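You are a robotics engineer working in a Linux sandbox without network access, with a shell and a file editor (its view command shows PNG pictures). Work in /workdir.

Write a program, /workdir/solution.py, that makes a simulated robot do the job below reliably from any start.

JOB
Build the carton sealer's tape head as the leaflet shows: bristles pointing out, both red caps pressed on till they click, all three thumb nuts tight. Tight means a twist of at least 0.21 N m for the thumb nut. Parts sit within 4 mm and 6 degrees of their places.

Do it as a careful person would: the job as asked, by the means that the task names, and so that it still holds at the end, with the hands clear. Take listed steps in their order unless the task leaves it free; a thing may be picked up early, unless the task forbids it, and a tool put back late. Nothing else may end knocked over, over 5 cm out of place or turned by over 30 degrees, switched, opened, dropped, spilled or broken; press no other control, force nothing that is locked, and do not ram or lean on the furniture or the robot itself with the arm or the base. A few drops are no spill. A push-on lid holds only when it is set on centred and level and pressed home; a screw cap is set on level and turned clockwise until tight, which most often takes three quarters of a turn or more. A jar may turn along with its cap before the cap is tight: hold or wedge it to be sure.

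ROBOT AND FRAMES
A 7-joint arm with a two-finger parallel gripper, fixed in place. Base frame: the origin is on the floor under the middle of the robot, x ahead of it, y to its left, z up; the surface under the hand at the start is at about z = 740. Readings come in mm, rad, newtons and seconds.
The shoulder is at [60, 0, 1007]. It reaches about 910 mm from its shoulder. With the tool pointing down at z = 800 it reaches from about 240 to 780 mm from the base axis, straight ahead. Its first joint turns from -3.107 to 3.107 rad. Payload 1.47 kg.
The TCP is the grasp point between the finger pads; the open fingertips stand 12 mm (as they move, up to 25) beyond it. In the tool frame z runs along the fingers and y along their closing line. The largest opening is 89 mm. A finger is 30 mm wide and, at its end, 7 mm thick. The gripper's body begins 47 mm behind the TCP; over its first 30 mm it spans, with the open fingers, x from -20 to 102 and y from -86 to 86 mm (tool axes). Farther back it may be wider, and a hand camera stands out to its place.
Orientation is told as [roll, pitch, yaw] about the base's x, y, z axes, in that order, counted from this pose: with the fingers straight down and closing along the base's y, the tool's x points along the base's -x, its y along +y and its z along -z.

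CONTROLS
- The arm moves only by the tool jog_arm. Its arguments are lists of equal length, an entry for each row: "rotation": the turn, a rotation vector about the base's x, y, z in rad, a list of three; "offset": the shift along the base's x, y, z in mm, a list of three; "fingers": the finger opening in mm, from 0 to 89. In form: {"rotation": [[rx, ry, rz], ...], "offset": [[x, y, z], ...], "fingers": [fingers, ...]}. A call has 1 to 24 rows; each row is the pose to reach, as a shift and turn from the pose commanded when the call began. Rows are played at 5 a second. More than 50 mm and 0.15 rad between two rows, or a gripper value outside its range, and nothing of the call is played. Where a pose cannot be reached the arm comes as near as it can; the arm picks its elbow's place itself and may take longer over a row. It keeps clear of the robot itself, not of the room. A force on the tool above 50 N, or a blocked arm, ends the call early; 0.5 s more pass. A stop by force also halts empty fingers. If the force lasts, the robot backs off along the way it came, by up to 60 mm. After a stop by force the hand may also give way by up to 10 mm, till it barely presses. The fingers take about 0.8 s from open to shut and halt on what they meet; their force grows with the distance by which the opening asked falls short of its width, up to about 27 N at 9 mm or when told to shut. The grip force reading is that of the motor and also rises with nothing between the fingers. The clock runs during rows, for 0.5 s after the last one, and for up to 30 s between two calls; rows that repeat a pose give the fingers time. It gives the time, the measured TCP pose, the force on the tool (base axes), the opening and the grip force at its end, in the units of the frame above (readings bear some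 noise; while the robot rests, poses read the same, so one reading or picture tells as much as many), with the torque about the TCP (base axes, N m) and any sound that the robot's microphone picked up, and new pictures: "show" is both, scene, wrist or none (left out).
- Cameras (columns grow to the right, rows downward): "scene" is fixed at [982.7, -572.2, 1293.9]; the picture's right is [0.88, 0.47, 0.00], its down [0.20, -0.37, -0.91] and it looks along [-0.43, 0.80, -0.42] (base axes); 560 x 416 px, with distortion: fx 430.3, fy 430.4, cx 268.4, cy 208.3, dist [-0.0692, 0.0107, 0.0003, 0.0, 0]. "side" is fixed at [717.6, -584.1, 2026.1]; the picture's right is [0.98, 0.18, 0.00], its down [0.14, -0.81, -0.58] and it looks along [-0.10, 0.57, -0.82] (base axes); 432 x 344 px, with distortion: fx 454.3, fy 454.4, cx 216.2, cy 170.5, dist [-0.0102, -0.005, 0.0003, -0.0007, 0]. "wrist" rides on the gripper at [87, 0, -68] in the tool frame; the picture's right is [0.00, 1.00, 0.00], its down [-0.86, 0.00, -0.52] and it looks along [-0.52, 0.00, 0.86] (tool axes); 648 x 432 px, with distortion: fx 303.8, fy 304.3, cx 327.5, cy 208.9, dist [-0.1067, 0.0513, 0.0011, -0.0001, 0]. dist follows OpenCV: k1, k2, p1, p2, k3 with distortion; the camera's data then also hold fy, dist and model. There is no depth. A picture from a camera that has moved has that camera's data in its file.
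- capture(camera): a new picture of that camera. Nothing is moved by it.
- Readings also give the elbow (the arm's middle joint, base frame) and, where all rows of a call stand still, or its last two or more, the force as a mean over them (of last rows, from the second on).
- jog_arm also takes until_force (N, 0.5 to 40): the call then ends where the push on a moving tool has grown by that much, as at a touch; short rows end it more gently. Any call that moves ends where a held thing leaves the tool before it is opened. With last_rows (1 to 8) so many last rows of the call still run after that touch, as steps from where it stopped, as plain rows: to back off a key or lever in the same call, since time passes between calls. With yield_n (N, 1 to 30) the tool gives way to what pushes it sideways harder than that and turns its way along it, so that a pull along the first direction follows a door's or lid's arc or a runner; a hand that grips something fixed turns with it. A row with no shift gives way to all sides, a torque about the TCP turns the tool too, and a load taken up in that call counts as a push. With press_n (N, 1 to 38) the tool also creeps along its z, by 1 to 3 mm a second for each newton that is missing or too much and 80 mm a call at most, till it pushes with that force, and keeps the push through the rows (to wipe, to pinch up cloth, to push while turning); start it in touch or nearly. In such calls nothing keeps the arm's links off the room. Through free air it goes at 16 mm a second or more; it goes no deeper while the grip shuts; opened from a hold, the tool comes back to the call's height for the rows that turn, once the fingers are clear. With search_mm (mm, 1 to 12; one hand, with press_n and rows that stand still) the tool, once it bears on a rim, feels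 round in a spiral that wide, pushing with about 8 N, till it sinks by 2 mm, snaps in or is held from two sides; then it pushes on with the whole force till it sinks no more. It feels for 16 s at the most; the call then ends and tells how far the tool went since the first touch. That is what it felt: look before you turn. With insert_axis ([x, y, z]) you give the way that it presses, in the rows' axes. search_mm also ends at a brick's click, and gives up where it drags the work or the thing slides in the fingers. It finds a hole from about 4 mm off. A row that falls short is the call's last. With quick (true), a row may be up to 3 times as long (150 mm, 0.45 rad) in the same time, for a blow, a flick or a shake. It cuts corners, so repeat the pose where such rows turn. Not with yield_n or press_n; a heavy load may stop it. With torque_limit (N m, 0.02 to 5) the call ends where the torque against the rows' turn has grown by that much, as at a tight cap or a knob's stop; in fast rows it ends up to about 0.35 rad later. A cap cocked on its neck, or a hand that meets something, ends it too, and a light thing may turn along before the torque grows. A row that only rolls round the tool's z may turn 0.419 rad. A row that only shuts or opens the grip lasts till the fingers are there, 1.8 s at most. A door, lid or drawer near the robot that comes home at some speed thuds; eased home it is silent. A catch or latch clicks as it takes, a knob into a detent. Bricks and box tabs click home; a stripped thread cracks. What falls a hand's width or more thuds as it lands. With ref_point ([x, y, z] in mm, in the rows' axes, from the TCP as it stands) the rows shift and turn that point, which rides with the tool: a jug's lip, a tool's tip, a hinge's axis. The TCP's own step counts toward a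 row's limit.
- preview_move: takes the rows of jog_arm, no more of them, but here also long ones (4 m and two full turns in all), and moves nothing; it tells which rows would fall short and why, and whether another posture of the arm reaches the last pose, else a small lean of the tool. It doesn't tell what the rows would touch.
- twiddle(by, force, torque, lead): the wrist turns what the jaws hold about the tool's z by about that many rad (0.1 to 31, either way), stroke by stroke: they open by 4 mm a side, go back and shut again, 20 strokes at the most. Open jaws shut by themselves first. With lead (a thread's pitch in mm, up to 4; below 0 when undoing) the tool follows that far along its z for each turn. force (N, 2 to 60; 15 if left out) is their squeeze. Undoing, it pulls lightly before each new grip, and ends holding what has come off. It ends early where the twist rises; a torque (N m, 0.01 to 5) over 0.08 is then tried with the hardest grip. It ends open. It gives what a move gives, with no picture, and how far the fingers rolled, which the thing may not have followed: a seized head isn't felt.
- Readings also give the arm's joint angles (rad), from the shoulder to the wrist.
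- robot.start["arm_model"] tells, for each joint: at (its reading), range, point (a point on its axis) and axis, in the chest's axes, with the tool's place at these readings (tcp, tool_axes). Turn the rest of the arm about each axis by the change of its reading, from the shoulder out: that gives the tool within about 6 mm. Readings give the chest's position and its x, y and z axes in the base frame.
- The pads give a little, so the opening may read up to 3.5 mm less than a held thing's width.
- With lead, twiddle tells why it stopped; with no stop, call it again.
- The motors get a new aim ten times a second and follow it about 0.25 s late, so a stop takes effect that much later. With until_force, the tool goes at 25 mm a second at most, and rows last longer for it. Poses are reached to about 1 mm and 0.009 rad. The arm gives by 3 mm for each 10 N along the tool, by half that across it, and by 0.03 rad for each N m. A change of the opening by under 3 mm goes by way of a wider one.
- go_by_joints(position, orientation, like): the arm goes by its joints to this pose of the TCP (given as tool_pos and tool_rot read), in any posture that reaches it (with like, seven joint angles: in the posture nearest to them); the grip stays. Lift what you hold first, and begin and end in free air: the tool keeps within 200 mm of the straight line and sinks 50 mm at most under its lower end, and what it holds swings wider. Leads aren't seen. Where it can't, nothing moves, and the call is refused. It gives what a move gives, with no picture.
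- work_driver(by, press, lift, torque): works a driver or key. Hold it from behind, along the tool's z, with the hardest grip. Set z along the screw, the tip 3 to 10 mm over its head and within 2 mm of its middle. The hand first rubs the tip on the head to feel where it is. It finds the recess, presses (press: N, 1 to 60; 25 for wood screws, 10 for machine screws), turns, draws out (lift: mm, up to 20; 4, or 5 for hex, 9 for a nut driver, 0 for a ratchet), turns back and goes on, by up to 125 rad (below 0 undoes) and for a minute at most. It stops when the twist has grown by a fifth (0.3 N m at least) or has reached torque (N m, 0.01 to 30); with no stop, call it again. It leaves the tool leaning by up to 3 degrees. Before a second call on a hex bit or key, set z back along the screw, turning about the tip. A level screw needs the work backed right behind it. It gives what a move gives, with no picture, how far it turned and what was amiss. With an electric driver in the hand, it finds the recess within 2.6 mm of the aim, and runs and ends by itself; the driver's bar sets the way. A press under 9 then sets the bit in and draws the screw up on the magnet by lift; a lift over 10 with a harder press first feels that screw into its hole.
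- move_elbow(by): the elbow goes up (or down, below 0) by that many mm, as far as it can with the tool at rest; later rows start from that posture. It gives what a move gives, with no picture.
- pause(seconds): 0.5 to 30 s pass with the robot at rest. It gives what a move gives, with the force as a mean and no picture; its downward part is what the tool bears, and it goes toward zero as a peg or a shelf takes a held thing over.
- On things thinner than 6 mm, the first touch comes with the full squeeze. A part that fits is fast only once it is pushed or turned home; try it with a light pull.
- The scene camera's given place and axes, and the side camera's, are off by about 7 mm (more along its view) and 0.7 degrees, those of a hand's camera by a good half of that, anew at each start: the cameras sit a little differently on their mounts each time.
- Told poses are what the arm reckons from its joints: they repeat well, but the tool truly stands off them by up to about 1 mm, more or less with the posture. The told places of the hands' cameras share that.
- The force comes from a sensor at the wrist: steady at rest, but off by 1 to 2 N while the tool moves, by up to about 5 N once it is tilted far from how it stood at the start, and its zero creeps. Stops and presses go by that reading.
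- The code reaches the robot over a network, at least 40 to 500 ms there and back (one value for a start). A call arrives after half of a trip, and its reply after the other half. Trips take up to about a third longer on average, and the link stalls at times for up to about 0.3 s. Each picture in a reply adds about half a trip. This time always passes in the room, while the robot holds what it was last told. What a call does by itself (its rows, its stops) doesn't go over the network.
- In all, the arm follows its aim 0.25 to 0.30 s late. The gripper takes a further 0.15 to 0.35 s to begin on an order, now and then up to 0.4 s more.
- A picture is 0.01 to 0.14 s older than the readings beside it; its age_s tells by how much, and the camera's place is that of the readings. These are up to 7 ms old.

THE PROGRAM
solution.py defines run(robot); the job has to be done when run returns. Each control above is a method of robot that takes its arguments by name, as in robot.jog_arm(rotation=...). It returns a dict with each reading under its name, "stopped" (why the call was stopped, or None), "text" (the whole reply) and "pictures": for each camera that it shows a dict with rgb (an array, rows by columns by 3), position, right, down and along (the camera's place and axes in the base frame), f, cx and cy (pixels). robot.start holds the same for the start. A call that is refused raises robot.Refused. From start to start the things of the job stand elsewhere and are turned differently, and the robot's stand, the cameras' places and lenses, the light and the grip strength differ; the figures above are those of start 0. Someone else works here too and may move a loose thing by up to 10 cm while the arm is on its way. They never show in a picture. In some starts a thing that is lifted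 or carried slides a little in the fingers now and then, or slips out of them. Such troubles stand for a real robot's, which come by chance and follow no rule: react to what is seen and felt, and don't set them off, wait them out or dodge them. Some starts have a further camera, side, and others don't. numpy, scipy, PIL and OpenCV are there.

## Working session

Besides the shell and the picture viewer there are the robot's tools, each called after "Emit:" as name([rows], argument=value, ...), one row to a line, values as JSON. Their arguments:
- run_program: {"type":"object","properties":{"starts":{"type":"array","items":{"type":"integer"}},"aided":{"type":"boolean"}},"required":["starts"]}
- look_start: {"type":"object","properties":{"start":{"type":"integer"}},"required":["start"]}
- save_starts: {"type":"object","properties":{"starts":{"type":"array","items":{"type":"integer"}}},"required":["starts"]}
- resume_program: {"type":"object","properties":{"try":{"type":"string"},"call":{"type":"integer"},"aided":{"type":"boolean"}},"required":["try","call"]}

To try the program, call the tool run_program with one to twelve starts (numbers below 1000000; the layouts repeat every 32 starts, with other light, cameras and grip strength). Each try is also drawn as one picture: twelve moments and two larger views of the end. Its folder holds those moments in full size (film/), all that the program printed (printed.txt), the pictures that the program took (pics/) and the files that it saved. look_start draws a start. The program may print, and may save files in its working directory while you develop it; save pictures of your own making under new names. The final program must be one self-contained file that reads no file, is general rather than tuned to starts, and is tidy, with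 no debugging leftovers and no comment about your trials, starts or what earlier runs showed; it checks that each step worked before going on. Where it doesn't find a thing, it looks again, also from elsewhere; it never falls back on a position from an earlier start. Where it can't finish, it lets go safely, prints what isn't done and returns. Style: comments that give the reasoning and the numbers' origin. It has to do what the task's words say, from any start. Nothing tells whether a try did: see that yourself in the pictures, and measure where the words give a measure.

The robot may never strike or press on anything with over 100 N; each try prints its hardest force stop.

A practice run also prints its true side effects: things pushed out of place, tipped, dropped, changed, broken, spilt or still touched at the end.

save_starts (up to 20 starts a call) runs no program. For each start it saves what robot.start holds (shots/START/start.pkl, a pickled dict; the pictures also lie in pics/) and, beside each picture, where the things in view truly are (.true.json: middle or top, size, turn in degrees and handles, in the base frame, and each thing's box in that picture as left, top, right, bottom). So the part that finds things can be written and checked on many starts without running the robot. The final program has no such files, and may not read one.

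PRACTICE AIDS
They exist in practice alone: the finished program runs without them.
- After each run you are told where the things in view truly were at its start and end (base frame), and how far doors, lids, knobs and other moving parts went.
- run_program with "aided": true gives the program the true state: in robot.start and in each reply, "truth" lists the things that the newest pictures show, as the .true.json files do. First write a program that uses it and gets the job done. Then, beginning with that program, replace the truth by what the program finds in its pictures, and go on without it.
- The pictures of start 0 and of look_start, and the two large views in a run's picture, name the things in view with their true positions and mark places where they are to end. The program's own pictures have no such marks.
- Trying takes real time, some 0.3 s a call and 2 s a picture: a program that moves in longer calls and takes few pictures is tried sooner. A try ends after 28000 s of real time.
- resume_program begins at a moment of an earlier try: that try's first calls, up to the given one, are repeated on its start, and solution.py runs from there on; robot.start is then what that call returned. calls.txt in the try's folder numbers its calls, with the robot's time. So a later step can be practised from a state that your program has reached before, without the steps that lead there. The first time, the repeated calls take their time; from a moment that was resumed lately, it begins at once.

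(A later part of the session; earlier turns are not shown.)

```bash
cd /workdir && sed -n 780,1170p solution.py
```

```text
            blurred = [(view, cv2.GaussianBlur(image, (0, 0), 0.6 * stride)) for view, image in layers]
            turns, middles, scores = turns[:count], middles[:count], np.full(count, -np.inf)
            for scale in [0] + [stride] * rounds:
                steps = scale * dice.normal(size=(count, 6)) * dice.random((count, 1))
                new_turns = Rotation.from_rotvec(2 * steps[:, 3:] / shape.radius).as_matrix() @ turns
                new_middles, new_scores = middles + steps[:, :3], np.zeros(count)
                places = points[:samples] @ new_turns.swapaxes(1, 2) + new_middles[:, None]
                for view, image in blurred:
                    facing = np.abs(unit(view.T[:3, 3] - centre) @ new_turns @ normals[:samples].T)
                    new_scores += (facing * sample(view, image, places)).sum(1)
                better = new_scores > scores
                turns[better], middles[better] = new_turns[better], new_middles[better]
                scores = np.maximum(scores, new_scores)
            turns, middles = turns[np.argsort(-scores)], middles[np.argsort(-scores)]
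        poses = []
        for T in (pose(middle, turn) @ pose(-shape.middle) for middle, turn in zip(middles, turns)):
            if len(poses) < 10 and not any(same_pose(shape, T, other, 4, 0.2) for other in poses):
                poses.append(T)
        return poses

    def likeness(self, thing):
        """How well the thing's silhouette is filled with its colour, less what spills over;
        nan unless some view shows most of it."""
        counts, most = np.zeros(4), 0.0
        for view, colours in zip(self.views, self.colours):
            pixels = view.project(apply(thing.T, thing.shape.skin[::7]))
            inside = view.inside(pixels, 0)
            if inside.any():
                left, top, right, bottom = np.r_[np.maximum(pixels.min(0) - 12, 0), pixels.max(0) + 12].astype(int)
                window = np.s_[top:bottom, left:right]
                body, colours = view.silhouette(thing.shape.painted, thing.T)[window], colours[window]
                ring = colours[grown(body, 4) > grown(body, 1)]
                inner = colours[body & (colours != UNSEEN)]
                filled = np.isin(inner, thing.shape.colours).sum()
                if BLACK not in thing.shape.colours:  # bores, bristles and the knob are dark
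                    filled += min((inner == BLACK).sum(), 0.25 * filled)
                spilt = np.isin(ring, thing.shape.colours).sum()
                counts += [filled, len(inner), spilt, max((ring != UNSEEN).sum(), len(ring) / 2)]
                most = max(most, inside.mean() * len(inner) / max(body.sum(), 1))
        if most < (0.15 if thing.shape in FIXTURES else 0.55):
            return np.nan
        return counts[0] / counts[1] - 0.5 * counts[2] / max(counts[3], 1)

    def settle(self, thing, leaning=False):
        """Fits a roughly placed thing to the edges and rates the result, 1 being perfect."""
        if thing.shape is BIN:  # its model is only an envelope
            return self.likeness(thing)
        views = [view for view in self.views if view.shows(apply(thing.T, thing.shape.hull))]
        reaches = [r for r in (30, 30, 20, 20, 14, 10, 7, 5, 3, 2, 2) if r <= 5 + thing.shape.radius / 10]
        edges_found = locate(thing, views, self.known, resting_doubt(thing, leaning), reaches=reaches)
        return (edges_found + self.likeness(thing)) / 2

    def supported(self, thing):
        """A roller or spacer stands higher than the bench just where the peg board is."""
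        if thing.shape not in TUBES or lean(thing.T) > 0.5:
            return True
        return any(overlap(thing, t) for t in self.known if t.shape is BOARD) == (thing.T[2, 3] > BENCH + 1)

    def propped(self, thing):
        """A fallen part has to rest on the bench or on something else."""
        height, props = height_of(thing), apply(inv(thing.T), self.props)
        return abs(height) < 2 or height > 0 and min(solid.distance(props).min() for solid in thing.shape.solids) < 5

    def candidates(self, shape, region):
        """Rated poses."""
        fallen = shape in self.fallen
        for level in shape.levels:
            rests = shape.rests if (fallen or shape in TUBES) and not level else shape.rests[:1]
            for spot, rest in itertools.product(self.spots(shape, region, [level]), rests):
                thing = Thing(shape, self.match(shape, shifted(rest, level * Z), spot))
                if thing.T is not None and (shape in FIXTURES or region[cell_of(thing.middle)]):
                    if self.likeness(thing) > 0.35 and self.supported(thing):
                        yield self.settle(thing), thing
        for spot in self.spots(shape, region, (0, 15, 30, 50, COVER_TOP))[:6] if fallen else ():
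            things = [Thing(shape, T) for T in self.tumbled(shape, spot)]
            rated = [(self.settle(t, True), t) for t in things if region[cell_of(t.middle)] and self.likeness(t) > 0.35]
            rated = [pair for pair in rated if pair[0] > 0.5]
            # The edges may have caught on their neighbours, so the best pose is shaken and fitted again.
            for twist in np.vstack([np.eye(6), -np.eye(6)]) * np.repeat([3, 5 / shape.radius], 3) if rated else ():
                best = max(rated, key=lambda pair: pair[0])[1].T @ pose(shape.middle)
                thing = Thing(shape, nudged(best, twist) @ pose(-shape.middle))
                rated.append((self.settle(thing, True), thing))
            # More freedom always fits a little better, so these poses are marked down.
            yield from ((rating - 0.03, t) for rating, t in rated if self.propped(t))

    def find(self, wanted, region, allowance=0.0):
        """Finds up to one thing for each shape in the list. Each round of finds is blanked out,
        so that fainter spots get their turn. The allowance is added to each rating."""
        rated = [(rating, thing) for shape in dict.fromkeys(wanted) for rating, thing in self.candidates(shape, region)
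                 if rating + allowance > (BARELY_FOUND if shape in (*FIXTURES, *self.fallen) else FOUND)]
        found, wanted = [], list(wanted)
        for rating, thing in sorted(rated, key=lambda pair: -pair[0]):
            clash = pierces if thing.shape in self.fallen else collide
            if thing.shape in wanted and self.likeness(thing) > 0.3 and not any(clash(thing, t) for t in self.known):
                wanted.remove(thing.shape)
                found.append(thing)
                self.accept(thing)
        return found + self.find(wanted, region, allowance) if found and wanted else found


def standing_out(view, thing, colour):
    """The pixels that may be a black or white part which has fallen on a thing. On a pale plate
    it has to be darker than the shadows or brighter than the metal."""
    pixels, similar = view.colours == colour, [solid for solid in thing.shape.solids if solid.colour in (None, colour)]
    if thing.shape in (PLATE, COVER):
        brightness = view.rgb.sum(2) / np.median(view.rgb[view.silhouette(thing.shape.solids, thing.T, 2)].sum(1))
        pixels &= (brightness < 0.45) | (brightness > 1.25)
        similar = [solid for solid in similar if solid.colour != PALE]
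    return pixels & ~view.silhouette(similar, thing.T, 2)


def same_pose(shape, A, B, mm, rad):
    """Whether a shape looks the same in two poses."""
    axes = slice(2 if shape.round else 0, 3)
    turn = min(np.linalg.norm((A @ flip - B)[:3, axes], axis=0).max() for flip in shape.flips)
    return norm(apply(A, shape.middle) - apply(B, shape.middle)) < mm and turn < rad


def height_of(thing):
    """How far a thing's lowest point is above the bench."""
    return apply(thing.T, np.vstack([thing.shape.hull, thing.shape.edges[:, :3]]))[:, 2].min() - BENCH


def resting_doubt(thing, leaning=False):
    """A thing at rest can only be shifted and turned on the bench, unless it leans on something,
    as the cover plate often does on its wooden rest."""
    return (10, 10, 15, 0.3, 0.3, 0.2) if leaning or thing.shape is COVER else (10, 10, 0.05, 1e-4, 1e-4, 0.2)


def overlap(a, b):
    """Whether two things' bodies overlap as seen from above: no direction parts them."""
    directions = circle(0, 0, 0, 12)[:, :3] / 12
    one, other = (apply(t.T, t.shape.solids[0].hull) @ directions.T for t in (a, b))
    return (one.max(0) - other.min(0)).min() > 3


def collide(a, b):
    """Whether two finds rule each other out. As laid out, only the peg board has things on it."""
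    return overlap(a, b) and BOARD not in (a.shape, b.shape)


def gap_between(a, b):
    """How far a is from b, bare pins aside, or below zero, how deep it is in b."""
    points = apply(inv(b.T) @ a.T, np.vstack([a.shape.skin, a.shape.solids[0].hull.mean(0)]))
    return min(solid.distance(points).min() for solid in b.shape.painted)


def pierces(a, b):
    """Whether two finds rule each other out, if a has fallen and so may lie on anything. The
    cover plate's windows let other things through."""
    return gap_between(a, b) < -2.8 and COVER not in (a.shape, b.shape)


# ----------------------------------------------------------------------------------------
# What is where.
# ----------------------------------------------------------------------------------------

class Scene:
    def __init__(self):
        self.things = []
        self.fallen = set()  # the shapes of which a part has fallen
        self.last_seen = {}  # for a shape: where a part of it went missing
        self.top, self.mat, self.wood = (np.zeros(MAP.shape[:2], bool) for _ in range(3))

    def all(self, shape):
        return [thing for thing in self.things if thing.shape is shape]

    def loose(self, shape):
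        return [thing for thing in self.all(shape) if not thing.mounted]

    def missing(self, group):
        return [shape for shape in dict.fromkeys(group) for _ in range(group.count(shape) - len(self.all(shape)))]

    def neighbours(self, things, mm):
        """The other loose parts within so many mm of some things, the nearest first."""
        gaps = {other: min(gap_between(other, thing) for thing in things) for other in self.things
                if not other.mounted and other.shape not in FIXTURES and other not in things}
        return sorted((other for other in gaps if gaps[other] < mm), key=gaps.get)

    def forget(self, thing):
        if thing in self.things:
            self.things.remove(thing)
            self.last_seen[thing.shape] = thing.middle

    def update(self, views):
        """Checks the loose parts that these views show, since someone may have moved them, and
        looks for whatever is missing."""
        for thing in [t for t in self.things if not t.mounted and t.shape not in FIXTURES]:
            if any(view.inside(view.project(thing.middle), 20) for view in views):
                screens = [t for t in self.things if any(may_hide(t, thing, view.T[:3, 3]) for view in views)]
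                likeness = Search(views, screens).likeness(thing)
                # Glare can take a part's colour, but not its edges.
                if likeness < 0.1 or likeness < 0.55 and fit(thing, views, self.things, resting_doubt(thing)) < 0.7:
                    self.forget(thing)
        search = Search(views, self.things, self.fallen & set(self.missing(sum(INVENTORY, []))), self.obstacles())
        if len(views) > 1:
            self.top |= search.bench()
        inner = ndimage.binary_erosion(self.top, iterations=2)
        for group in INVENTORY:
            # One view tells neither how a fallen part lies nor where a large fixture stands.
            if self.missing(group) and (len(views) > 1 or not {*FIXTURES, *self.fallen} & set(self.missing(group))):
                # A fallen part may overhang the bench's edge, but the floor passes for a pale or black one.
                astray = self.fallen & set(self.missing(group)) and group[0].colours[0] not in (PALE, BLACK)
                region = ndimage.binary_dilation(self.top, iterations=3) if astray else inner
                reach = np.inf if group[0] in FIXTURES else 1000  # no part is laid out beyond the arm's 910 mm
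                found = search.find(self.missing(group), region & (MAP_RADIUS < reach))
                self.things += found
        for known, share in ((self.mat, search.share([MAT], 0)), (self.wood, search.share([WOOD], REST_HEIGHT))):
            known[~np.isnan(share)] = share[~np.isnan(share)] > 0.5

    def obstacles(self, but=None):
        """Points on everything that the hand could hit. The wooden rests are taken 3 mm low, as
        the fingertips have to come within 1 mm of them for the link bar."""
        rests = MAP[ndimage.binary_opening(self.wood & self.top, np.ones((2, 2)))]
        return np.vstack([np.c_[rests, np.full(len(rests), BENCH + z)] for z in (REST_HEIGHT / 2, REST_HEIGHT - 3)]
                         + [apply(t.T, t.shape.skin) for t in self.things if t is not but])

    def free_spots(self, thing):
        """The roomiest places on the bare mat within easy reach."""
        taken = (~ndimage.binary_closing(self.mat, iterations=2) | ~self.top).astype(np.uint8)
        for other in [thing] + [t for t in self.things if t is not thing]:
            cells = (apply(other.T, other.shape.hull)[:, :2] - MAP[0, 0]) / CELL
            fill_hull(taken, cells[:, ::-1], int(other is not thing))
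        room, awkward = CELL * ndimage.distance_transform_edt(taken == 0), np.abs(MAP_RADIUS - 495)
        merit = (np.minimum(room, 120) - 0.1 * awkward) * (awkward < 165) * (room > 0.6 * thing.shape.radius + 15)
        spots = []
        while len(spots) < 3 and merit.max() > 0:
            spots.append(MAP[np.unravel_index(merit.argmax(), merit.shape)])
            merit[np.linalg.norm(MAP - spots[-1], axis=2) < 120] = 0
        return spots


def clearance(T, opening, points, load=None):
    """How far the hand at T, with a load given as (shape, pose in the tool frame), stays from
    the points and from the bench, up to 30 mm."""
    local = apply(inv(T), points[np.abs(points - apply(T, -100 * Z)).max(1) < 260])
    gaps = [30.0, min(apply(T, solid.hull)[:, 2].min() for solid in BODY) - BENCH]
    for solid in finger_solids(round(opening)) + BODY:
        near = local[((local > solid.hull.min(0) - 30) & (local < solid.hull.max(0) + 30)).all(1)]
        gaps.append(solid.distance(near).min(initial=30))
    if load:
        gaps.append(load[0].bounds.distance(apply(inv(load[1]), local)).min(initial=30))
    return min(gaps)


# ----------------------------------------------------------------------------------------
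# The arm.
# ----------------------------------------------------------------------------------------

# From the robot's arm model: the wrist lies 247 mm behind the TCP and 76 mm to the shoulder's
# side of the tool's axis, and gets at most 649 mm from the shoulder.
WRIST_BACK, WRIST_ASIDE, STRETCH = 247.0, 76.0, 649.0
MAX_ROLL = 2.55              # the last joint ends at 3.05 rad; the elbow's drift takes the rest
ROW_MM, ROW_RAD = 45, 0.135  # nine tenths of what a row may be


class Trouble(Exception):
    """A step did not work. The message says what was seen or felt."""


def polar(T):
    """A tool pose as bearing, distance and height from the shoulder, lean (two numbers) and
    roll. At roll 0 the camera is on the far side and the last joint in mid-range."""
    offset = T[:3, 3] - SHOULDER
    R = pose(turn=-heading(offset) * Z)[:3, :3] @ T[:3, :3]
    tilt = unit(np.cross(Z, -R[:, 2])) * np.arccos(np.clip(-R[2, 2], -1, 1))
    roll = heading(pose(turn=-tilt)[:3, :3] @ R[:, 0])
    return np.array([heading(offset), norm(offset[:2]), T[2, 3], tilt[0], tilt[1], roll])


def unpolar(bearing, distance, height, tilt_x=0.0, tilt_y=0.0, roll=0.0):
    return (pose((*SHOULDER[:2], 0), bearing * Z) @ pose((distance, 0, height), (tilt_x, tilt_y, 0))
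            @ pose(turn=(roll + np.pi) * Z) @ pose(turn=TOOL_DOWN))


def slack(T):
    """How many mm the arm is short of being stretched straight, with the tool at T."""
    x, y, z = apply(inv(T), SHOULDER)
    return STRETCH - np.hypot(np.hypot(x, y) - WRIST_ASIDE, z + WRIST_BACK)


def within_reach(T, spare=6):
    """T, drawn toward the shoulder as far as the arm needs."""
    while slack(T) < spare:
        T = shifted(T, 4 * unit((SHOULDER - T[:3, 3]) * [1, 1, 0]))
    return T


def eased(way, row_mm=ROW_MM):
    """Poses for the rows along way(0..1), with a gentle first and last row."""
    rates = 12 * np.array([twist_between(way(t), way(t + 1 / 12)) for t in np.arange(12) / 12])
    rows = max(max(norm(rate[:3]) / row_mm, norm(rate[3:]) / ROW_RAD) for rate in rates)
    shares = np.cumsum([0.4] + [1] * int(np.ceil(rows - 0.8)) + [0.4] if rows > 0.4 else [1])
    return [way(share / shares[-1]) for share in shares]


def straight(A, B, row_mm=ROW_MM):
    twist = twist_between(A, B)
    return eased(lambda t: nudged(A, t * twist), row_mm)


def swing(A, B):
    """Round the shoulder, so that the roll never passes the last joint's end."""
    a, b = polar(A), polar(B)
    return eased(lambda t: unpolar(*(a + t * (b - a))))


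def alike(A, B, mm, rad):
    twist = twist_between(A, B)
    return norm(twist[:3]) < mm and norm(twist[3:]) < rad


class Hand:
    """Moves the tool and keeps track of its pose T. The told pose is rounded to the joints'
    encoder steps, about 1 mm, so the pose that was aimed at is kept as long as they agree."""

    def __init__(self, robot):
        self.robot, self.camera, self.fingers, self.sounds = robot, Camera(), OPEN, ""
        self.note(robot.start)
        self.mounts = [inv(self.told) @ View(robot.start["pictures"]["wrist"], OPEN, self.camera).told]
        self.camera.learn_mount(self.mounts)

    def note(self, reply, aim=None):
        """Takes in a reply. Returns whether the tool got to its aim."""
        self.reply, self.opening, self.stopped = reply, reply["opening"], reply.get("stopped") or ""
        self.told = pose(reply["tool_pos"], Rotation.from_euler("xyz", reply["tool_rot"]).as_matrix() @ TOOL_DOWN)
        self.sounds += str(reply.get("heard") or "")
        arrived = aim is not None and not self.stopped and alike(self.told, aim, 8, 0.04)
        self.T = aim if arrived and alike(self.told, aim, 2, 0.015) else self.told
        return arrived

    def play(self, poses, fingers=None, **options):
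        """Moves through the poses, a row each, and returns whether it got to the last."""
        fingers = [float(opening) for opening in fingers or [self.fingers] * len(poses)]
        self.fingers = fingers[-1]
        for first in range(0, len(poses), 24):
            rows = np.array([twist_between(self.T, T) for T in poses[first:first + 24]])
            reply = self.robot.jog_arm(offset=rows[:, :3].tolist(), rotation=rows[:, 3:].tolist(),
                                       fingers=fingers[first:first + 24], **options)
            if not self.note(reply, poses[first + len(rows) - 1]):
                return False
        return True

    def move(self, T, row_mm=ROW_MM, **options):
        return self.play(straight(self.T, T, row_mm), **options)

    def set_fingers(self, opening):
        self.play([self.T], [opening])

    def look(self):
        reply = self.robot.capture(camera="wrist")
        self.sounds += str(reply.get("heard") or "")
        view = View(reply["pictures"]["wrist"], self.opening, self.camera)
        self.mounts.append(inv(self.told) @ view.told)
        self.T = view.hand  # the camera's place is told more finely than the tool's
        return view

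    def twisted(self):
        """Whether the upper arm has twisted, as it does bit by bit in rows until the first joint
        runs into its end, or the last joint is near its end."""
        joints = self.reply["joint angles"]
        return abs(joints[2]) > 0.6 or abs(joints[6]) > MAX_ROLL + 0.1

    def go_elbow_up(self, T):
        """Goes to T by the joints, into the posture that polar() reckons with."""
        bearing, *_, roll = polar(T)
        angles = Rotation.from_matrix(T[:3, :3] @ TOOL_DOWN).as_euler("xyz")
        try:
            return self.note(self.robot.go_by_joints(position=T[:3, 3].tolist(), orientation=angles.tolist(),
                                                     like=[bearing, 0, 0, 2.1, 0, 1, -roll]), T)
        except self.robot.Refused:
            return False


# ----------------------------------------------------------------------------------------
# Grips.
# ----------------------------------------------------------------------------------------

# spot: where the pads bite. width: the part's width there. depth: how far the fingertips go
# past the spot. across: the closing line, or None on a round section.
Hold = collections.namedtuple("Hold", "spot width depth across", defaults=[None])
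HOLDS = {
    ARM: [Hold((0, 0, 48), 22, 12)],
    # Only near its ends do the fingers fit between the pins and hubs round the link bar's seat.
    LINK: [Hold((x, 0, 3.4), 15.8, 2.4, Y) for x in (-67, 67, -33, 33, 0)] + [Hold((0, 0, 3.4), 6.8, 5, Z)],
    # Across its thickness the brush is held by one end, beside the bristles.
    BRUSH: [Hold((0, 0, 50), 43.8, 10, X), Hold((0, 0, 30), 60, 5, Z),
            *(Hold((x, 0, 46), 14, 12, Y) for x in (-26, 26))],
    RUBBER: [Hold((0, 0, 38), 36, 12)],
    CAP: [Hold((0, 0, 8), 17.8, 5)],
    GUIDE: [Hold((0, 0, 42), 22, 12)],
```

```bash
cd /workdir && sed -n 1170,1560p solution.py
```

```text
    GUIDE: [Hold((0, 0, 42), 22, 12)],
    BRASS: [Hold((0, 0, 42), 25.4, 12)],
    SPACER: [Hold((0, 0, 51), 17.7, 11)],
    COVER: [Hold((0, 47.5, 22.5), 21.6, 11)],
    NUT: [Hold((0, 0, 10), 29.2, 3.5)],
}
for roller in (*TUBES, CAP, NUT):  # one that has rolled against something is taken by its ends
    HOLDS[roller].append(Hold((0, 0, roller.height / 2), roller.height, 6, Z))
# For a part that has fallen between other things: shallow holds all along it.
SPARE_HOLDS = {
    ARM: [*(Hold((0, 0, z), 22, 4) for z in (25, 40, 55)),
          *(Hold((AXLE_X, 0, z), 7.8, 5) for z in (30, 55)),
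          *(Hold((x, 0, 4), 24, 3, Y) for x in (30, 70)),
          *(Hold((x, y, 4), 8, 3, Z) for x in (30, 72) for y in (-6, 6))],
    BRUSH: [*(Hold((0, y, z), 43.8, 4, X) for y in (-4, 4) for z in (5, 30, 55)),
            *(Hold((x, 0, 30), 60, 2, Z) for x in (-16, 16))],
    LINK: [Hold((x, 0, 3.4), width, 2.4, way) for x in (-78, -50, 50, 78) for width, way in ((15.8, Y), (6.8, Z))],
    COVER: [Hold((x, y, 2), 3.9, 12, Z) for x, y in ((-113, 20), (113, 20), (-60, 50), (60, 50), (0, -50))],
    **{roller: [Hold((0, 0, z), HOLDS[roller][0].width, 3) for z in (6, roller.height / 2, roller.height - 6)]
       for roller in (*TUBES, CAP, NUT)},
}
TURNS = np.radians(np.arange(0, 360, 15))
TILTS = np.radians([0] + [side * tilt for tilt in (2.5, 5, 12, 25, 35, 45, 55, 62) for side in (1, -1)])
# Kinds of grip: in the pads' middle; near their edge; any that gets the part out of where it lies.
SOUND, MAKESHIFT, RESCUE = range(3)
LAST_LOOK = 60.0  # the hand stops this far short of a part for a picture
LET_GO = 6.0      # the fingers open by this much to let go, clear of the pads' 3.5 mm of give
MOST_FALL = 13.0  # slanting fingers can't quite set a low part down; from this height it stays as it is
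LIFT = 28.0       # a part is drawn straight up by this much, which takes it off a peg of the board


class Plan:
    """upright: the part's pose, chosen among its flips. pick: the tool's pose. opening: of the
    fingers on their way in. held: the part's pose in them. goal: where it is to be let go."""

    def __init__(self, hold, upright, pick, opening):
        self.hold, self.upright, self.pick, self.opening = hold, upright, pick, opening
        self.held, self.goal = inv(pick) @ upright, None


def bites(hold, height, x, z, kind):
    """Where the spot may lie on the pads, as (beside their middle, behind their tips), for the
    tool axes x and z. A leaning pad bites with its low corner, which stays 1 mm above the thing's
    underside; the spot is at the given height over that."""
    usual = np.clip(-20 * x[2], -11, 11) if height < 20 else -8 * x[2]
    for aside in {SOUND: (usual,), MAKESHIFT: (-12.5, -8, 8, 12.5), RESCUE: (-11, 0, 11)}[kind]:
        depth = min(hold.depth, (height - 1 - 15.5 * abs(x[2]) - aside * x[2]) / max(-z[2], 0.1))
        if depth > min(3 if kind == SOUND else 2, hold.depth - 0.1):
            yield aside, depth


def closing_lines(hold, T, standing, kind):
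    """The directions in which the fingers can close on a hold of a part at T, without leaning far."""
    if hold.across is not None:
        lines = [side * T[:3, :3] @ hold.across for side in (-1, 1)]
    elif standing:
        angles = heading(apply(T, hold.spot) - SHOULDER) + TURNS
        lines = [unit(np.cross(T[:3, 2], (np.cos(angle), np.sin(angle), 0))) for angle in angles]
    else:
        level, turns = unit(np.cross(T[:3, 2], Z)), (-0.6, -0.3, 0, 0.3, 0.6) if kind == RESCUE else (0,)
        lines = [apply(pose(turn=turn * T[:3, 2]), side * level) for side in (-1, 1) for turn in turns]
    return [y for y in lines if abs(y[2]) < {SOUND: 0.35, MAKESHIFT: 0.6, RESCUE: 0.8}[kind]]


def grips(thing, kind):
    """All the ways to take a thing, as (hold, its pose, the tool's pose)."""
    floor = apply(thing.T, thing.shape.hull)[:, 2].min()
    uprights = [thing.T @ flip for flip in thing.shape.flips if (thing.T @ flip)[2, 2] > -0.5] or [thing.T]
    for T, hold in itertools.product(uprights, HOLDS[thing.shape] + SPARE_HOLDS[thing.shape] * (kind == RESCUE)):
        standing, spot = abs(T[2, 2]) > 0.8, apply(T, hold.spot)
        for y, tilt in itertools.product(closing_lines(hold, T, standing, kind), TILTS):
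            z = apply(pose(turn=tilt * y), -np.sign(T[2, 2]) * T[:3, 2] if standing else unit(y[2] * y - Z))
            x = np.cross(y, z)
            if thing.shape.round:  # its x is taken to point away from the hand, as it points down when it lies
                own_y = unit(np.cross(T[:3, 2], z + 1e-4 * x))
                T = pose(T[:3, 3], np.c_[np.cross(own_y, T[:3, 2]), own_y, T[:3, 2]])
            for aside, depth in bites(hold, spot[2] - floor, x, z, kind):
                yield hold, T, pose(spot, np.c_[x, y, z]) @ pose((-aside, 0, depth - tip_z(hold.width)))


def fingertip_height(T, opening):
    """How far the fingers stay above the bench."""
    return min(apply(T, solid.hull)[:, 2].min() for solid in finger_solids(round(opening))) - BENCH


def screened(thing, T, points):
    """Whether any of the points stands between the thing and the camera of a tool at T."""
    sight = apply(T, CAMERA_PLACE) - thing.middle
    along = np.clip((points - thing.middle) @ sight / (sight @ sight), 0.1, 1)
    return bool((np.linalg.norm(points - thing.middle - along[:, None] * sight, axis=1) < 8).any())


def strain(T, rise=LIFT):
    """How awkward a tool pose is for the arm, there and so many mm above; inf if too much."""
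    _, distance, _, sideways, inward, roll = polar(T)
    least = min(slack(T), slack(shifted(T, rise * Z)))
    folded = distance + WRIST_BACK * np.sin(inward) < 185 or inward > 0.8
    if least < 3 or folded or abs(roll) + 0.9 * abs(sideways) > MAX_ROLL:
        return np.inf
    return 0.1 * roll ** 2 + 5 * sideways ** 2 + 3 * abs(inward) + 12 / least


def crowding(T, opening, points):
    """How tight things are round the hand at T and on its way there; inf if it would touch them."""
    if fingertip_height(T, opening) <= 0 or (gap := clearance(T, opening, points)) <= 0.5:
        return np.inf
    gap = min(gap, clearance(T @ pose(-35 * Z), opening, points))
    return 12 / (gap + 1.5) if gap > 0.5 else np.inf


def best_goal(shape, hold, held, goals, points, rise=LIFT):
    """The easiest of the goals for a part as it is held, as (cost, goal). It comes down from rise
    above. Where the fingertips would meet the bench first, the goal is raised."""
    options = []
    for goal in goals:
        fall = max(0.0, 0.5 - fingertip_height(goal @ inv(held), hold.width))
        if fall < MOST_FALL:
            options.append((fall / 3 + strain(shifted(goal, fall * Z) @ inv(held), rise), shifted(goal, fall * Z)))
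    drop = drop_of(shape) * Z
    return cheapest(options, lambda goal: crowding(shifted(goal, drop) @ inv(held), hold.width + LET_GO, points))


def plan_move(thing, goals, points, hand, kind, rise=LIFT, most_tilt=np.inf):
    """The easiest way to bring a thing to one of the goals in a single grip, or None. A rescue
    needs no goal. most_tilt bounds the angle between fingers and thing."""

    def further_cost(plan):
        cost = crowding(plan.pick, plan.opening, points)
        if cost == np.inf or clearance(plan.pick, plan.hold.width + LET_GO, own) < 0.5:
            return np.inf
        cost += sum(2 * screened(thing, plan.pick @ pose(-back * Z), points) for back in (0, LAST_LOOK))
        if kind == RESCUE:
            return cost
        key = (plan.held.round(2) + 0.0).tobytes()
        if key not in puts:
            puts[key] = best_goal(thing.shape, plan.hold, plan.held, goals, points, rise)
        plan.goal = puts[key][1]
        return cost + puts[key][0]

    plans, puts, own, roll = [], {}, apply(thing.T, thing.shape.skin), polar(hand)[5]
    for hold, upright, pick in grips(thing, kind):
        held = inv(pick) @ upright
        if np.pi - lean(held) < most_tilt and (cost := strain(pick)) < np.inf:
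            # Weight that hangs beside the grip should bear on a pad's face, not twist between the pads.
            lever = abs(held[0, :3] @ ((thing.shape.middle - hold.spot) * [1, 1, kind == RESCUE]))
            cost += 0.2 * abs(polar(pick)[5] - roll) + lever / 18 + (kind != SOUND) * abs(apply(held, hold.spot)[0]) / 4
            cost += 3 * sum(alike(pick, earlier, 10, 0.5) for earlier in thing.tried)  # these didn't get it away
            plans += [(cost + risk, Plan(hold, upright, pick, hold.width + spare)) for spare, risk in ((18, 0), (8, 1))]
    return cheapest(plans, further_cost)[1]


def cheapest(options, further_cost):
    """The cheapest of some (cost, option), counting in a cost that is slow to work out."""
    best = (np.inf, None)
    for cost, option in sorted(options, key=lambda pair: pair[0]):
        if cost < best[0]:
            best = min(best, (cost + further_cost(option), option), key=lambda pair: pair[0])
    return best


def drop_of(shape):
    """How far above its seat a part is let go. The link bar slides the last of the way down its
    pins by itself, as a finger would otherwise open against a stop pin."""
    return 5.0 if shape is LINK else 0.0


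# ----------------------------------------------------------------------------------------
# The job.
# ----------------------------------------------------------------------------------------

# place: the part's pose on the side plate, or on the swing arm with the number given as
# carrier. entry: how far above that its underside meets the top of its pin.
Seat = collections.namedtuple("Seat", "shape place entry carrier", defaults=[None])
ARM_PLACES = [pose((42 * side, 10.5, DECK), (side * ARM_SPREAD - np.pi / 2) * Z) for side in (-1, 1)]
CAP_LEVEL = 59.0  # on its arm, once it has clicked
SEATS = [  # in the leaflet's order
    *(Seat(ARM, place, PIN_TOP - DECK) for place in ARM_PLACES),
    Seat(LINK, pose((0, -33.8, DECK + ARM_THICKNESS)), LINK_PIN_TOP - ARM_THICKNESS),
    Seat(BRUSH, pose((0, -51.5, DECK)), BRUSH_PIN_TOP - DECK),
    *(Seat(RUBBER, pose((AXLE_X, 0, ARM_THICKNESS)), AXLE_TOP - ARM_THICKNESS, arm) for arm in (0, 1)),
    *(Seat(CAP, pose((AXLE_X, 0, CAP_LEVEL)), AXLE_TOP - CAP_LEVEL, arm) for arm in (0, 1)),
    *(Seat(GUIDE, pose((x, 41.5, COLLAR_TOP)), PIN_TOP - COLLAR_TOP) for x in (-72, 72)),
    Seat(BRASS, pose((0, 41.5, COLLAR_TOP)), PIN_TOP - COLLAR_TOP),
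    *(Seat(SPACER, pose((*stud, DECK)), STUD_TOP - DECK) for stud in STUDS),
    Seat(COVER, pose(COVER_LEVEL * Z), STUD_TOP - COVER_LEVEL),
    *(Seat(NUT, pose((*stud, COVER_TOP)), STUD_TOP - COVER_TOP) for stud in STUDS),
]
FASTENERS = (CAP, NUT)
# Two arcs of views from about 370 mm up, which overlap by half and cover all that the arm reaches.
SURVEY = ([unpolar(np.radians(bearing), 570, 1065, 0, -0.63) for bearing in (-55, -20, 15, 50, 85)]
          + [unpolar(np.radians(bearing), 415, 1050, 0, -0.3) for bearing in (88, 52, 15, -22, -58)])
SAFE_HEIGHT = 1060.0  # the fingertips clear the leaflet, the tallest thing on the bench
SWING_HEIGHT = SAFE_HEIGHT + 50  # going by the joints, the tool may sink by 50 mm
HOVER = 20.0          # a part arrives this far above its pin, in case it has slid on the way
TOUCH = 4.0           # N; twice the force sensor's error in motion
# A pin's chamfer catches a bore from about 1.4 mm off. After a miss the aim is varied in smaller
# steps, first along the tool's x, which the camera judges worst.
PROBES = [(0, 0), (0, 0), (1.2, 0), (-1.2, 0), (0, 1.2), (0, -1.2), (2.4, 0), (-2.4, 0)]
NEEDED_TWIST, NUT_TWIST = 0.21, 0.3  # N m: what the job asks for, and that with a margin
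NUT_PITCH = 1.25                     # M8


class Job:
    def __init__(self, robot):
        self.robot, self.hand, self.scene = robot, Hand(robot), Scene()
        self.plate, self.arms = None, []
        self.asides = itertools.cycle((0.0, 0.25, -0.25, 0.12, -0.12))  # rad: each survey looks from other places
        self.load, self.held, self.plan = None, None, None  # what the fingers hold, its pose in them, and how

    # ---- Moving and looking about

    def untwist(self, T):
        """Rises clear of everything and goes by the joints to a plain posture high above T."""
        hand = self.hand
        bearing, distance, *_, roll = polar(T)
        hand.move(within_reach(shifted(hand.T, max(0, SWING_HEIGHT - hand.T[2, 3]) * Z)))
        for turn in (roll, 0):
            if hand.stopped or hand.go_elbow_up(unpolar(bearing, np.clip(distance, 400, 560), SWING_HEIGHT, roll=turn)):
                break
        if hand.stopped:
            raise Trouble(hand.stopped)

    def travel(self, T, fingers=None):
        """Goes to T, by way of a fresh posture where the arm needs one."""
        if self.hand.twisted() and not self.load or not self.cross_over(T, fingers):
            self.untwist(T)
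            if not self.cross_over(T, fingers):
                raise Trouble("the arm fell short on its way")

    def cross_over(self, T, fingers):
        """Goes to T over everything in the way, as low as that allows. Returns whether it got there."""
        hand = self.hand
        fingers = hand.fingers if fingers is None else fingers
        points, load = self.scene.obstacles(but=self.load), self.load and (self.load.shape, self.held)
        for height in np.arange(min(hand.T[2, 3], T[2, 3]), max(hand.T[2, 3], SAFE_HEIGHT) + 150, 20):
            A, B = (end if end[2, 3] >= height else within_reach(shifted(end, (height - end[2, 3]) * Z))
                    for end in (hand.T, T))
            across = swing(A, B)
            if all(clearance(P, max(hand.opening, fingers), points, load) > 15 for P in [A] + across):
                break
        up, down = straight(hand.T, A) if A is not hand.T else [], straight(B, T) if B is not T else []
        arrived = hand.play(up + across + down, [hand.fingers] * len(up) + [fingers] * len(across + down))
        if hand.stopped:
            raise Trouble(hand.stopped)
        return arrived

    def views_from(self, poses):
        """Pictures from the poses, or from as far above them as keeps the hand clear."""
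        views, points = [], self.scene.obstacles()
        for T in poses:
            while clearance(within_reach(T), OPEN, points) < 25:
                T = shifted(T, 20 * Z)
            self.travel(within_reach(T), OPEN)
            views.append(self.hand.look())
        return views

    def views_of_bench(self, aside=0.0):
        """Pictures of the whole bench, with the arm swung aside by so many rad for a second try."""
        poses = [unpolar(*(polar(T) + [aside, 0, 0, 0, 0, 0])) for T in SURVEY]
        self.untwist(poses[0])
        return self.views_from(poses)

    def views_round(self, point, aside):
        """Three pictures of the bench round a point, from places 200 mm apart."""
        bearing, distance = polar(pose(point))[:2]
        near = np.clip(distance, 480, 640)  # any nearer, the elbow would fold to its end
        tilt = -0.3 - (distance - near) / 450
        return self.views_from([unpolar(bearing + aside / 4 + left / near, near - back, 930, 0, tilt - back / 350)
                                for left, back in ((-110, 30), (0, 130), (110, 30))])

    def take_stock(self):
        """Finds the side plate, calibrates the camera on it, and then finds all the rest."""
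        hand, scene = self.hand, self.scene
        for aside in itertools.islice(self.asides, 4):
            views = self.views_of_bench(aside)
            hand.camera.learn_colours(views)
            search = Search(views)
            top = search.bench()
            # Till the camera is calibrated, the views disagree on up to half the edges.
            scene.things = search.find([LEAFLET], top, 0.1) + search.find([PLATE, COVER], top, 0.18)
            for plate in scene.all(PLATE):
                close = self.views_from([unpolar(*polar(plate.T)[:2], BENCH + 150, roll=roll + aside) @ pose(10 * X)
                                         for roll in (-2, 0, 2)])
                hand.camera.learn_mount(hand.mounts[-len(close):])  # all round, so that the arm's sag cancels
                if calibrate(hand.camera, plate, close + [v for v in views if v.inside(v.project(plate.middle), 70)]):
                    self.plate, plate.mounted, scene.things = plate, True, [plate]
                    scene.update(views + close)
                    return
        raise Trouble("the side plate was not found")

    # ---- Taking a part

    def goals(self, seat):
        """The poses that a part may have on its seat, as the head stands now."""
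        T = (self.plate if seat.carrier is None else self.arms[seat.carrier]).T @ seat.place
        if seat.shape is LINK:  # the arms have some play, so it goes by their pins
            left, right = (apply(arm.T, (LINK_PIN_X, 0, ARM_THICKNESS)) for arm in self.arms)
            T = pose((left + right) / 2, heading(right - left) * Z)
        return [pose(T[:3, 3], (polar(T)[0] + turn) * Z) for turn in TURNS] if seat.shape.round else [T]

    def resting_places(self, thing, rest):
        """Poses on the free mat for a part that rests in the given way."""
        poses = [(spot, pose(turn=turn * Z) @ rest) for spot in self.scene.free_spots(thing) for turn in TURNS]
        poses = [shifted(T, np.r_[spot - apply(T, thing.shape.middle)[:2], BENCH]) for spot, T in poses]
        points = self.scene.obstacles(but=thing)
        return [T for T in poses if thing.shape.bounds.distance(apply(inv(T), points)).min() > 8
                and all(self.scene.top[cell_of(corner)] for corner in apply(T, thing.shape.bounds.hull))]

    def stopovers(self, thing, rest, any_way_round):
        """The resting places that bring a part on. Standing with its flat sides facing the shoulder,
        the wrist can take it either way round; lying, it is best taken with its top facing there."""
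        places = [T for T in self.resting_places(thing, rest) if not alike(T, thing.T, 100, 0.7)]
        across = HOLDS[thing.shape][0].across
        if not any_way_round and lean(rest) > 1:
            return [T for T in places if np.cos(heading(T[:3, 2]) - polar(T)[0]) < -0.8]
        if not any_way_round and across is not None:
            return [T for T in places if abs(np.cos(heading(T[:3, :3] @ across) - polar(T)[0])) > 0.7]
        return places

    def parking_place(self):
        """Where the held part can be put down: in one of its rests, or else just as it is held."""
        thing, points = self.load, self.scene.obstacles(but=self.load)
        for rest in thing.shape.rests + [grounded(thing.shape.hull, TOOL_DOWN @ self.held[:3, :3])]:
            goal = best_goal(thing.shape, self.plan.hold, self.held, self.resting_places(thing, rest), points)[1]
            if goal is not None:
                return goal
        return self.plan.upright

    def moves(self, seat, things):
        """What may be done toward filling a seat, in the order of preference, as (thing, goals,
        whether these are the seat's, kind of grip). Whatever lies on the head is cleared off first.
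        A part that lies on its side, stands too far off or faces the wrong way goes by a free
        spot. Neighbours that leave the fingers no room are moved aside."""

        def direct(group):
            return ((thing, self.goals(seat), True, SOUND) for thing in group if thing.shape is seat.shape)

        def detours(group, kinds):
            for number, kind, thing in itertools.product(range(max(len(shape.rests) for shape in HOLDS)), kinds, group):
                if number < len(thing.shape.rests):
                    yield thing, self.stopovers(thing, thing.shape.rests[number], kind != SOUND), False, kind

        def rescues(group):
            return ((thing, [], False, RESCUE) for thing in group)

        if started := [thing for thing in things if self.on_pin(thing, seat)]:
            return direct(started)
        scene, fitted = self.scene, Thing(seat.shape, self.goals(seat)[0])
        on_head = scene.neighbours([fitted] + [thing for thing in scene.things if thing.mounted], 3)
        by_seat = [thing for thing in scene.neighbours([fitted], 45) if thing not in things]
        return itertools.chain(direct(on_head), detours(on_head, [SOUND, MAKESHIFT]), rescues(on_head),
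                               direct(things), detours(by_seat, [SOUND]), detours(things, [SOUND, MAKESHIFT]),
                               detours(scene.neighbours(things, 45), [SOUND]), rescues(things))

    def choose(self, seat):
        """The next part to take, a plan for it, and whether that leads to the seat."""
        hand, scene = self.hand, self.scene
        things = sorted(scene.loose(seat.shape), key=lambda thing: norm(thing.middle - hand.T[:3, 3]))
        if not things:
            raise Trouble("none is in sight")
        for thing, goals, for_seat, kind in self.moves(seat, things):
            limits = (seat.entry + HOVER, self.most_tilt(seat)) if for_seat else ()
            if plan := plan_move(thing, goals, scene.obstacles(but=thing), hand.T, kind, *limits):
                return thing, plan, for_seat
        for thing in things:  # it may have been misjudged, so it is looked for afresh
            scene.forget(thing)
        raise Trouble("the fingers cannot get at it")

    def most_tilt(self, seat):
        """How far the fingers may lean at a seat. Caps are pressed and nuts turned along them, so
        there they lean only as much as the arm needs to reach."""
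        if seat.shape not in FASTENERS:
            return 0.5
        bearing, distance, height, *_ = polar(self.goals(seat)[0])
        return 0.04 + max(0, 4 - slack(unpolar(bearing, distance, height + 31 + seat.entry + HOVER))) / WRIST_BACK

    def on_pin(self, thing, seat):
        """Whether this is a cap or nut that has begun to go on, and so must not be pulled."""
        x, y, z = (thing.T - self.goals(seat)[0])[:3, 3]
        return seat.shape in FASTENERS and np.hypot(x, y) < 3 and -4 < z < seat.entry - 3.5

    def take(self, seat):
        """Picks a part up. Returns whether it is bound for the seat."""
        hand, scene = self.hand, self.scene
        thing, plan, for_seat = self.choose(seat)
        for _ in range(4):
            # A last look from just above, as it may have been moved while the arm was on its way.
            self.travel(within_reach(plan.pick @ pose(-LAST_LOOK * Z)), plan.opening)
            view, expected = hand.look(), plan.pick
            in_view = len(view.visible_edges(thing, scene.things)[0]) >= FEW_EDGES
            if in_view and locate(thing, [view], scene.things, resting_doubt(thing)) < 0.5:
```

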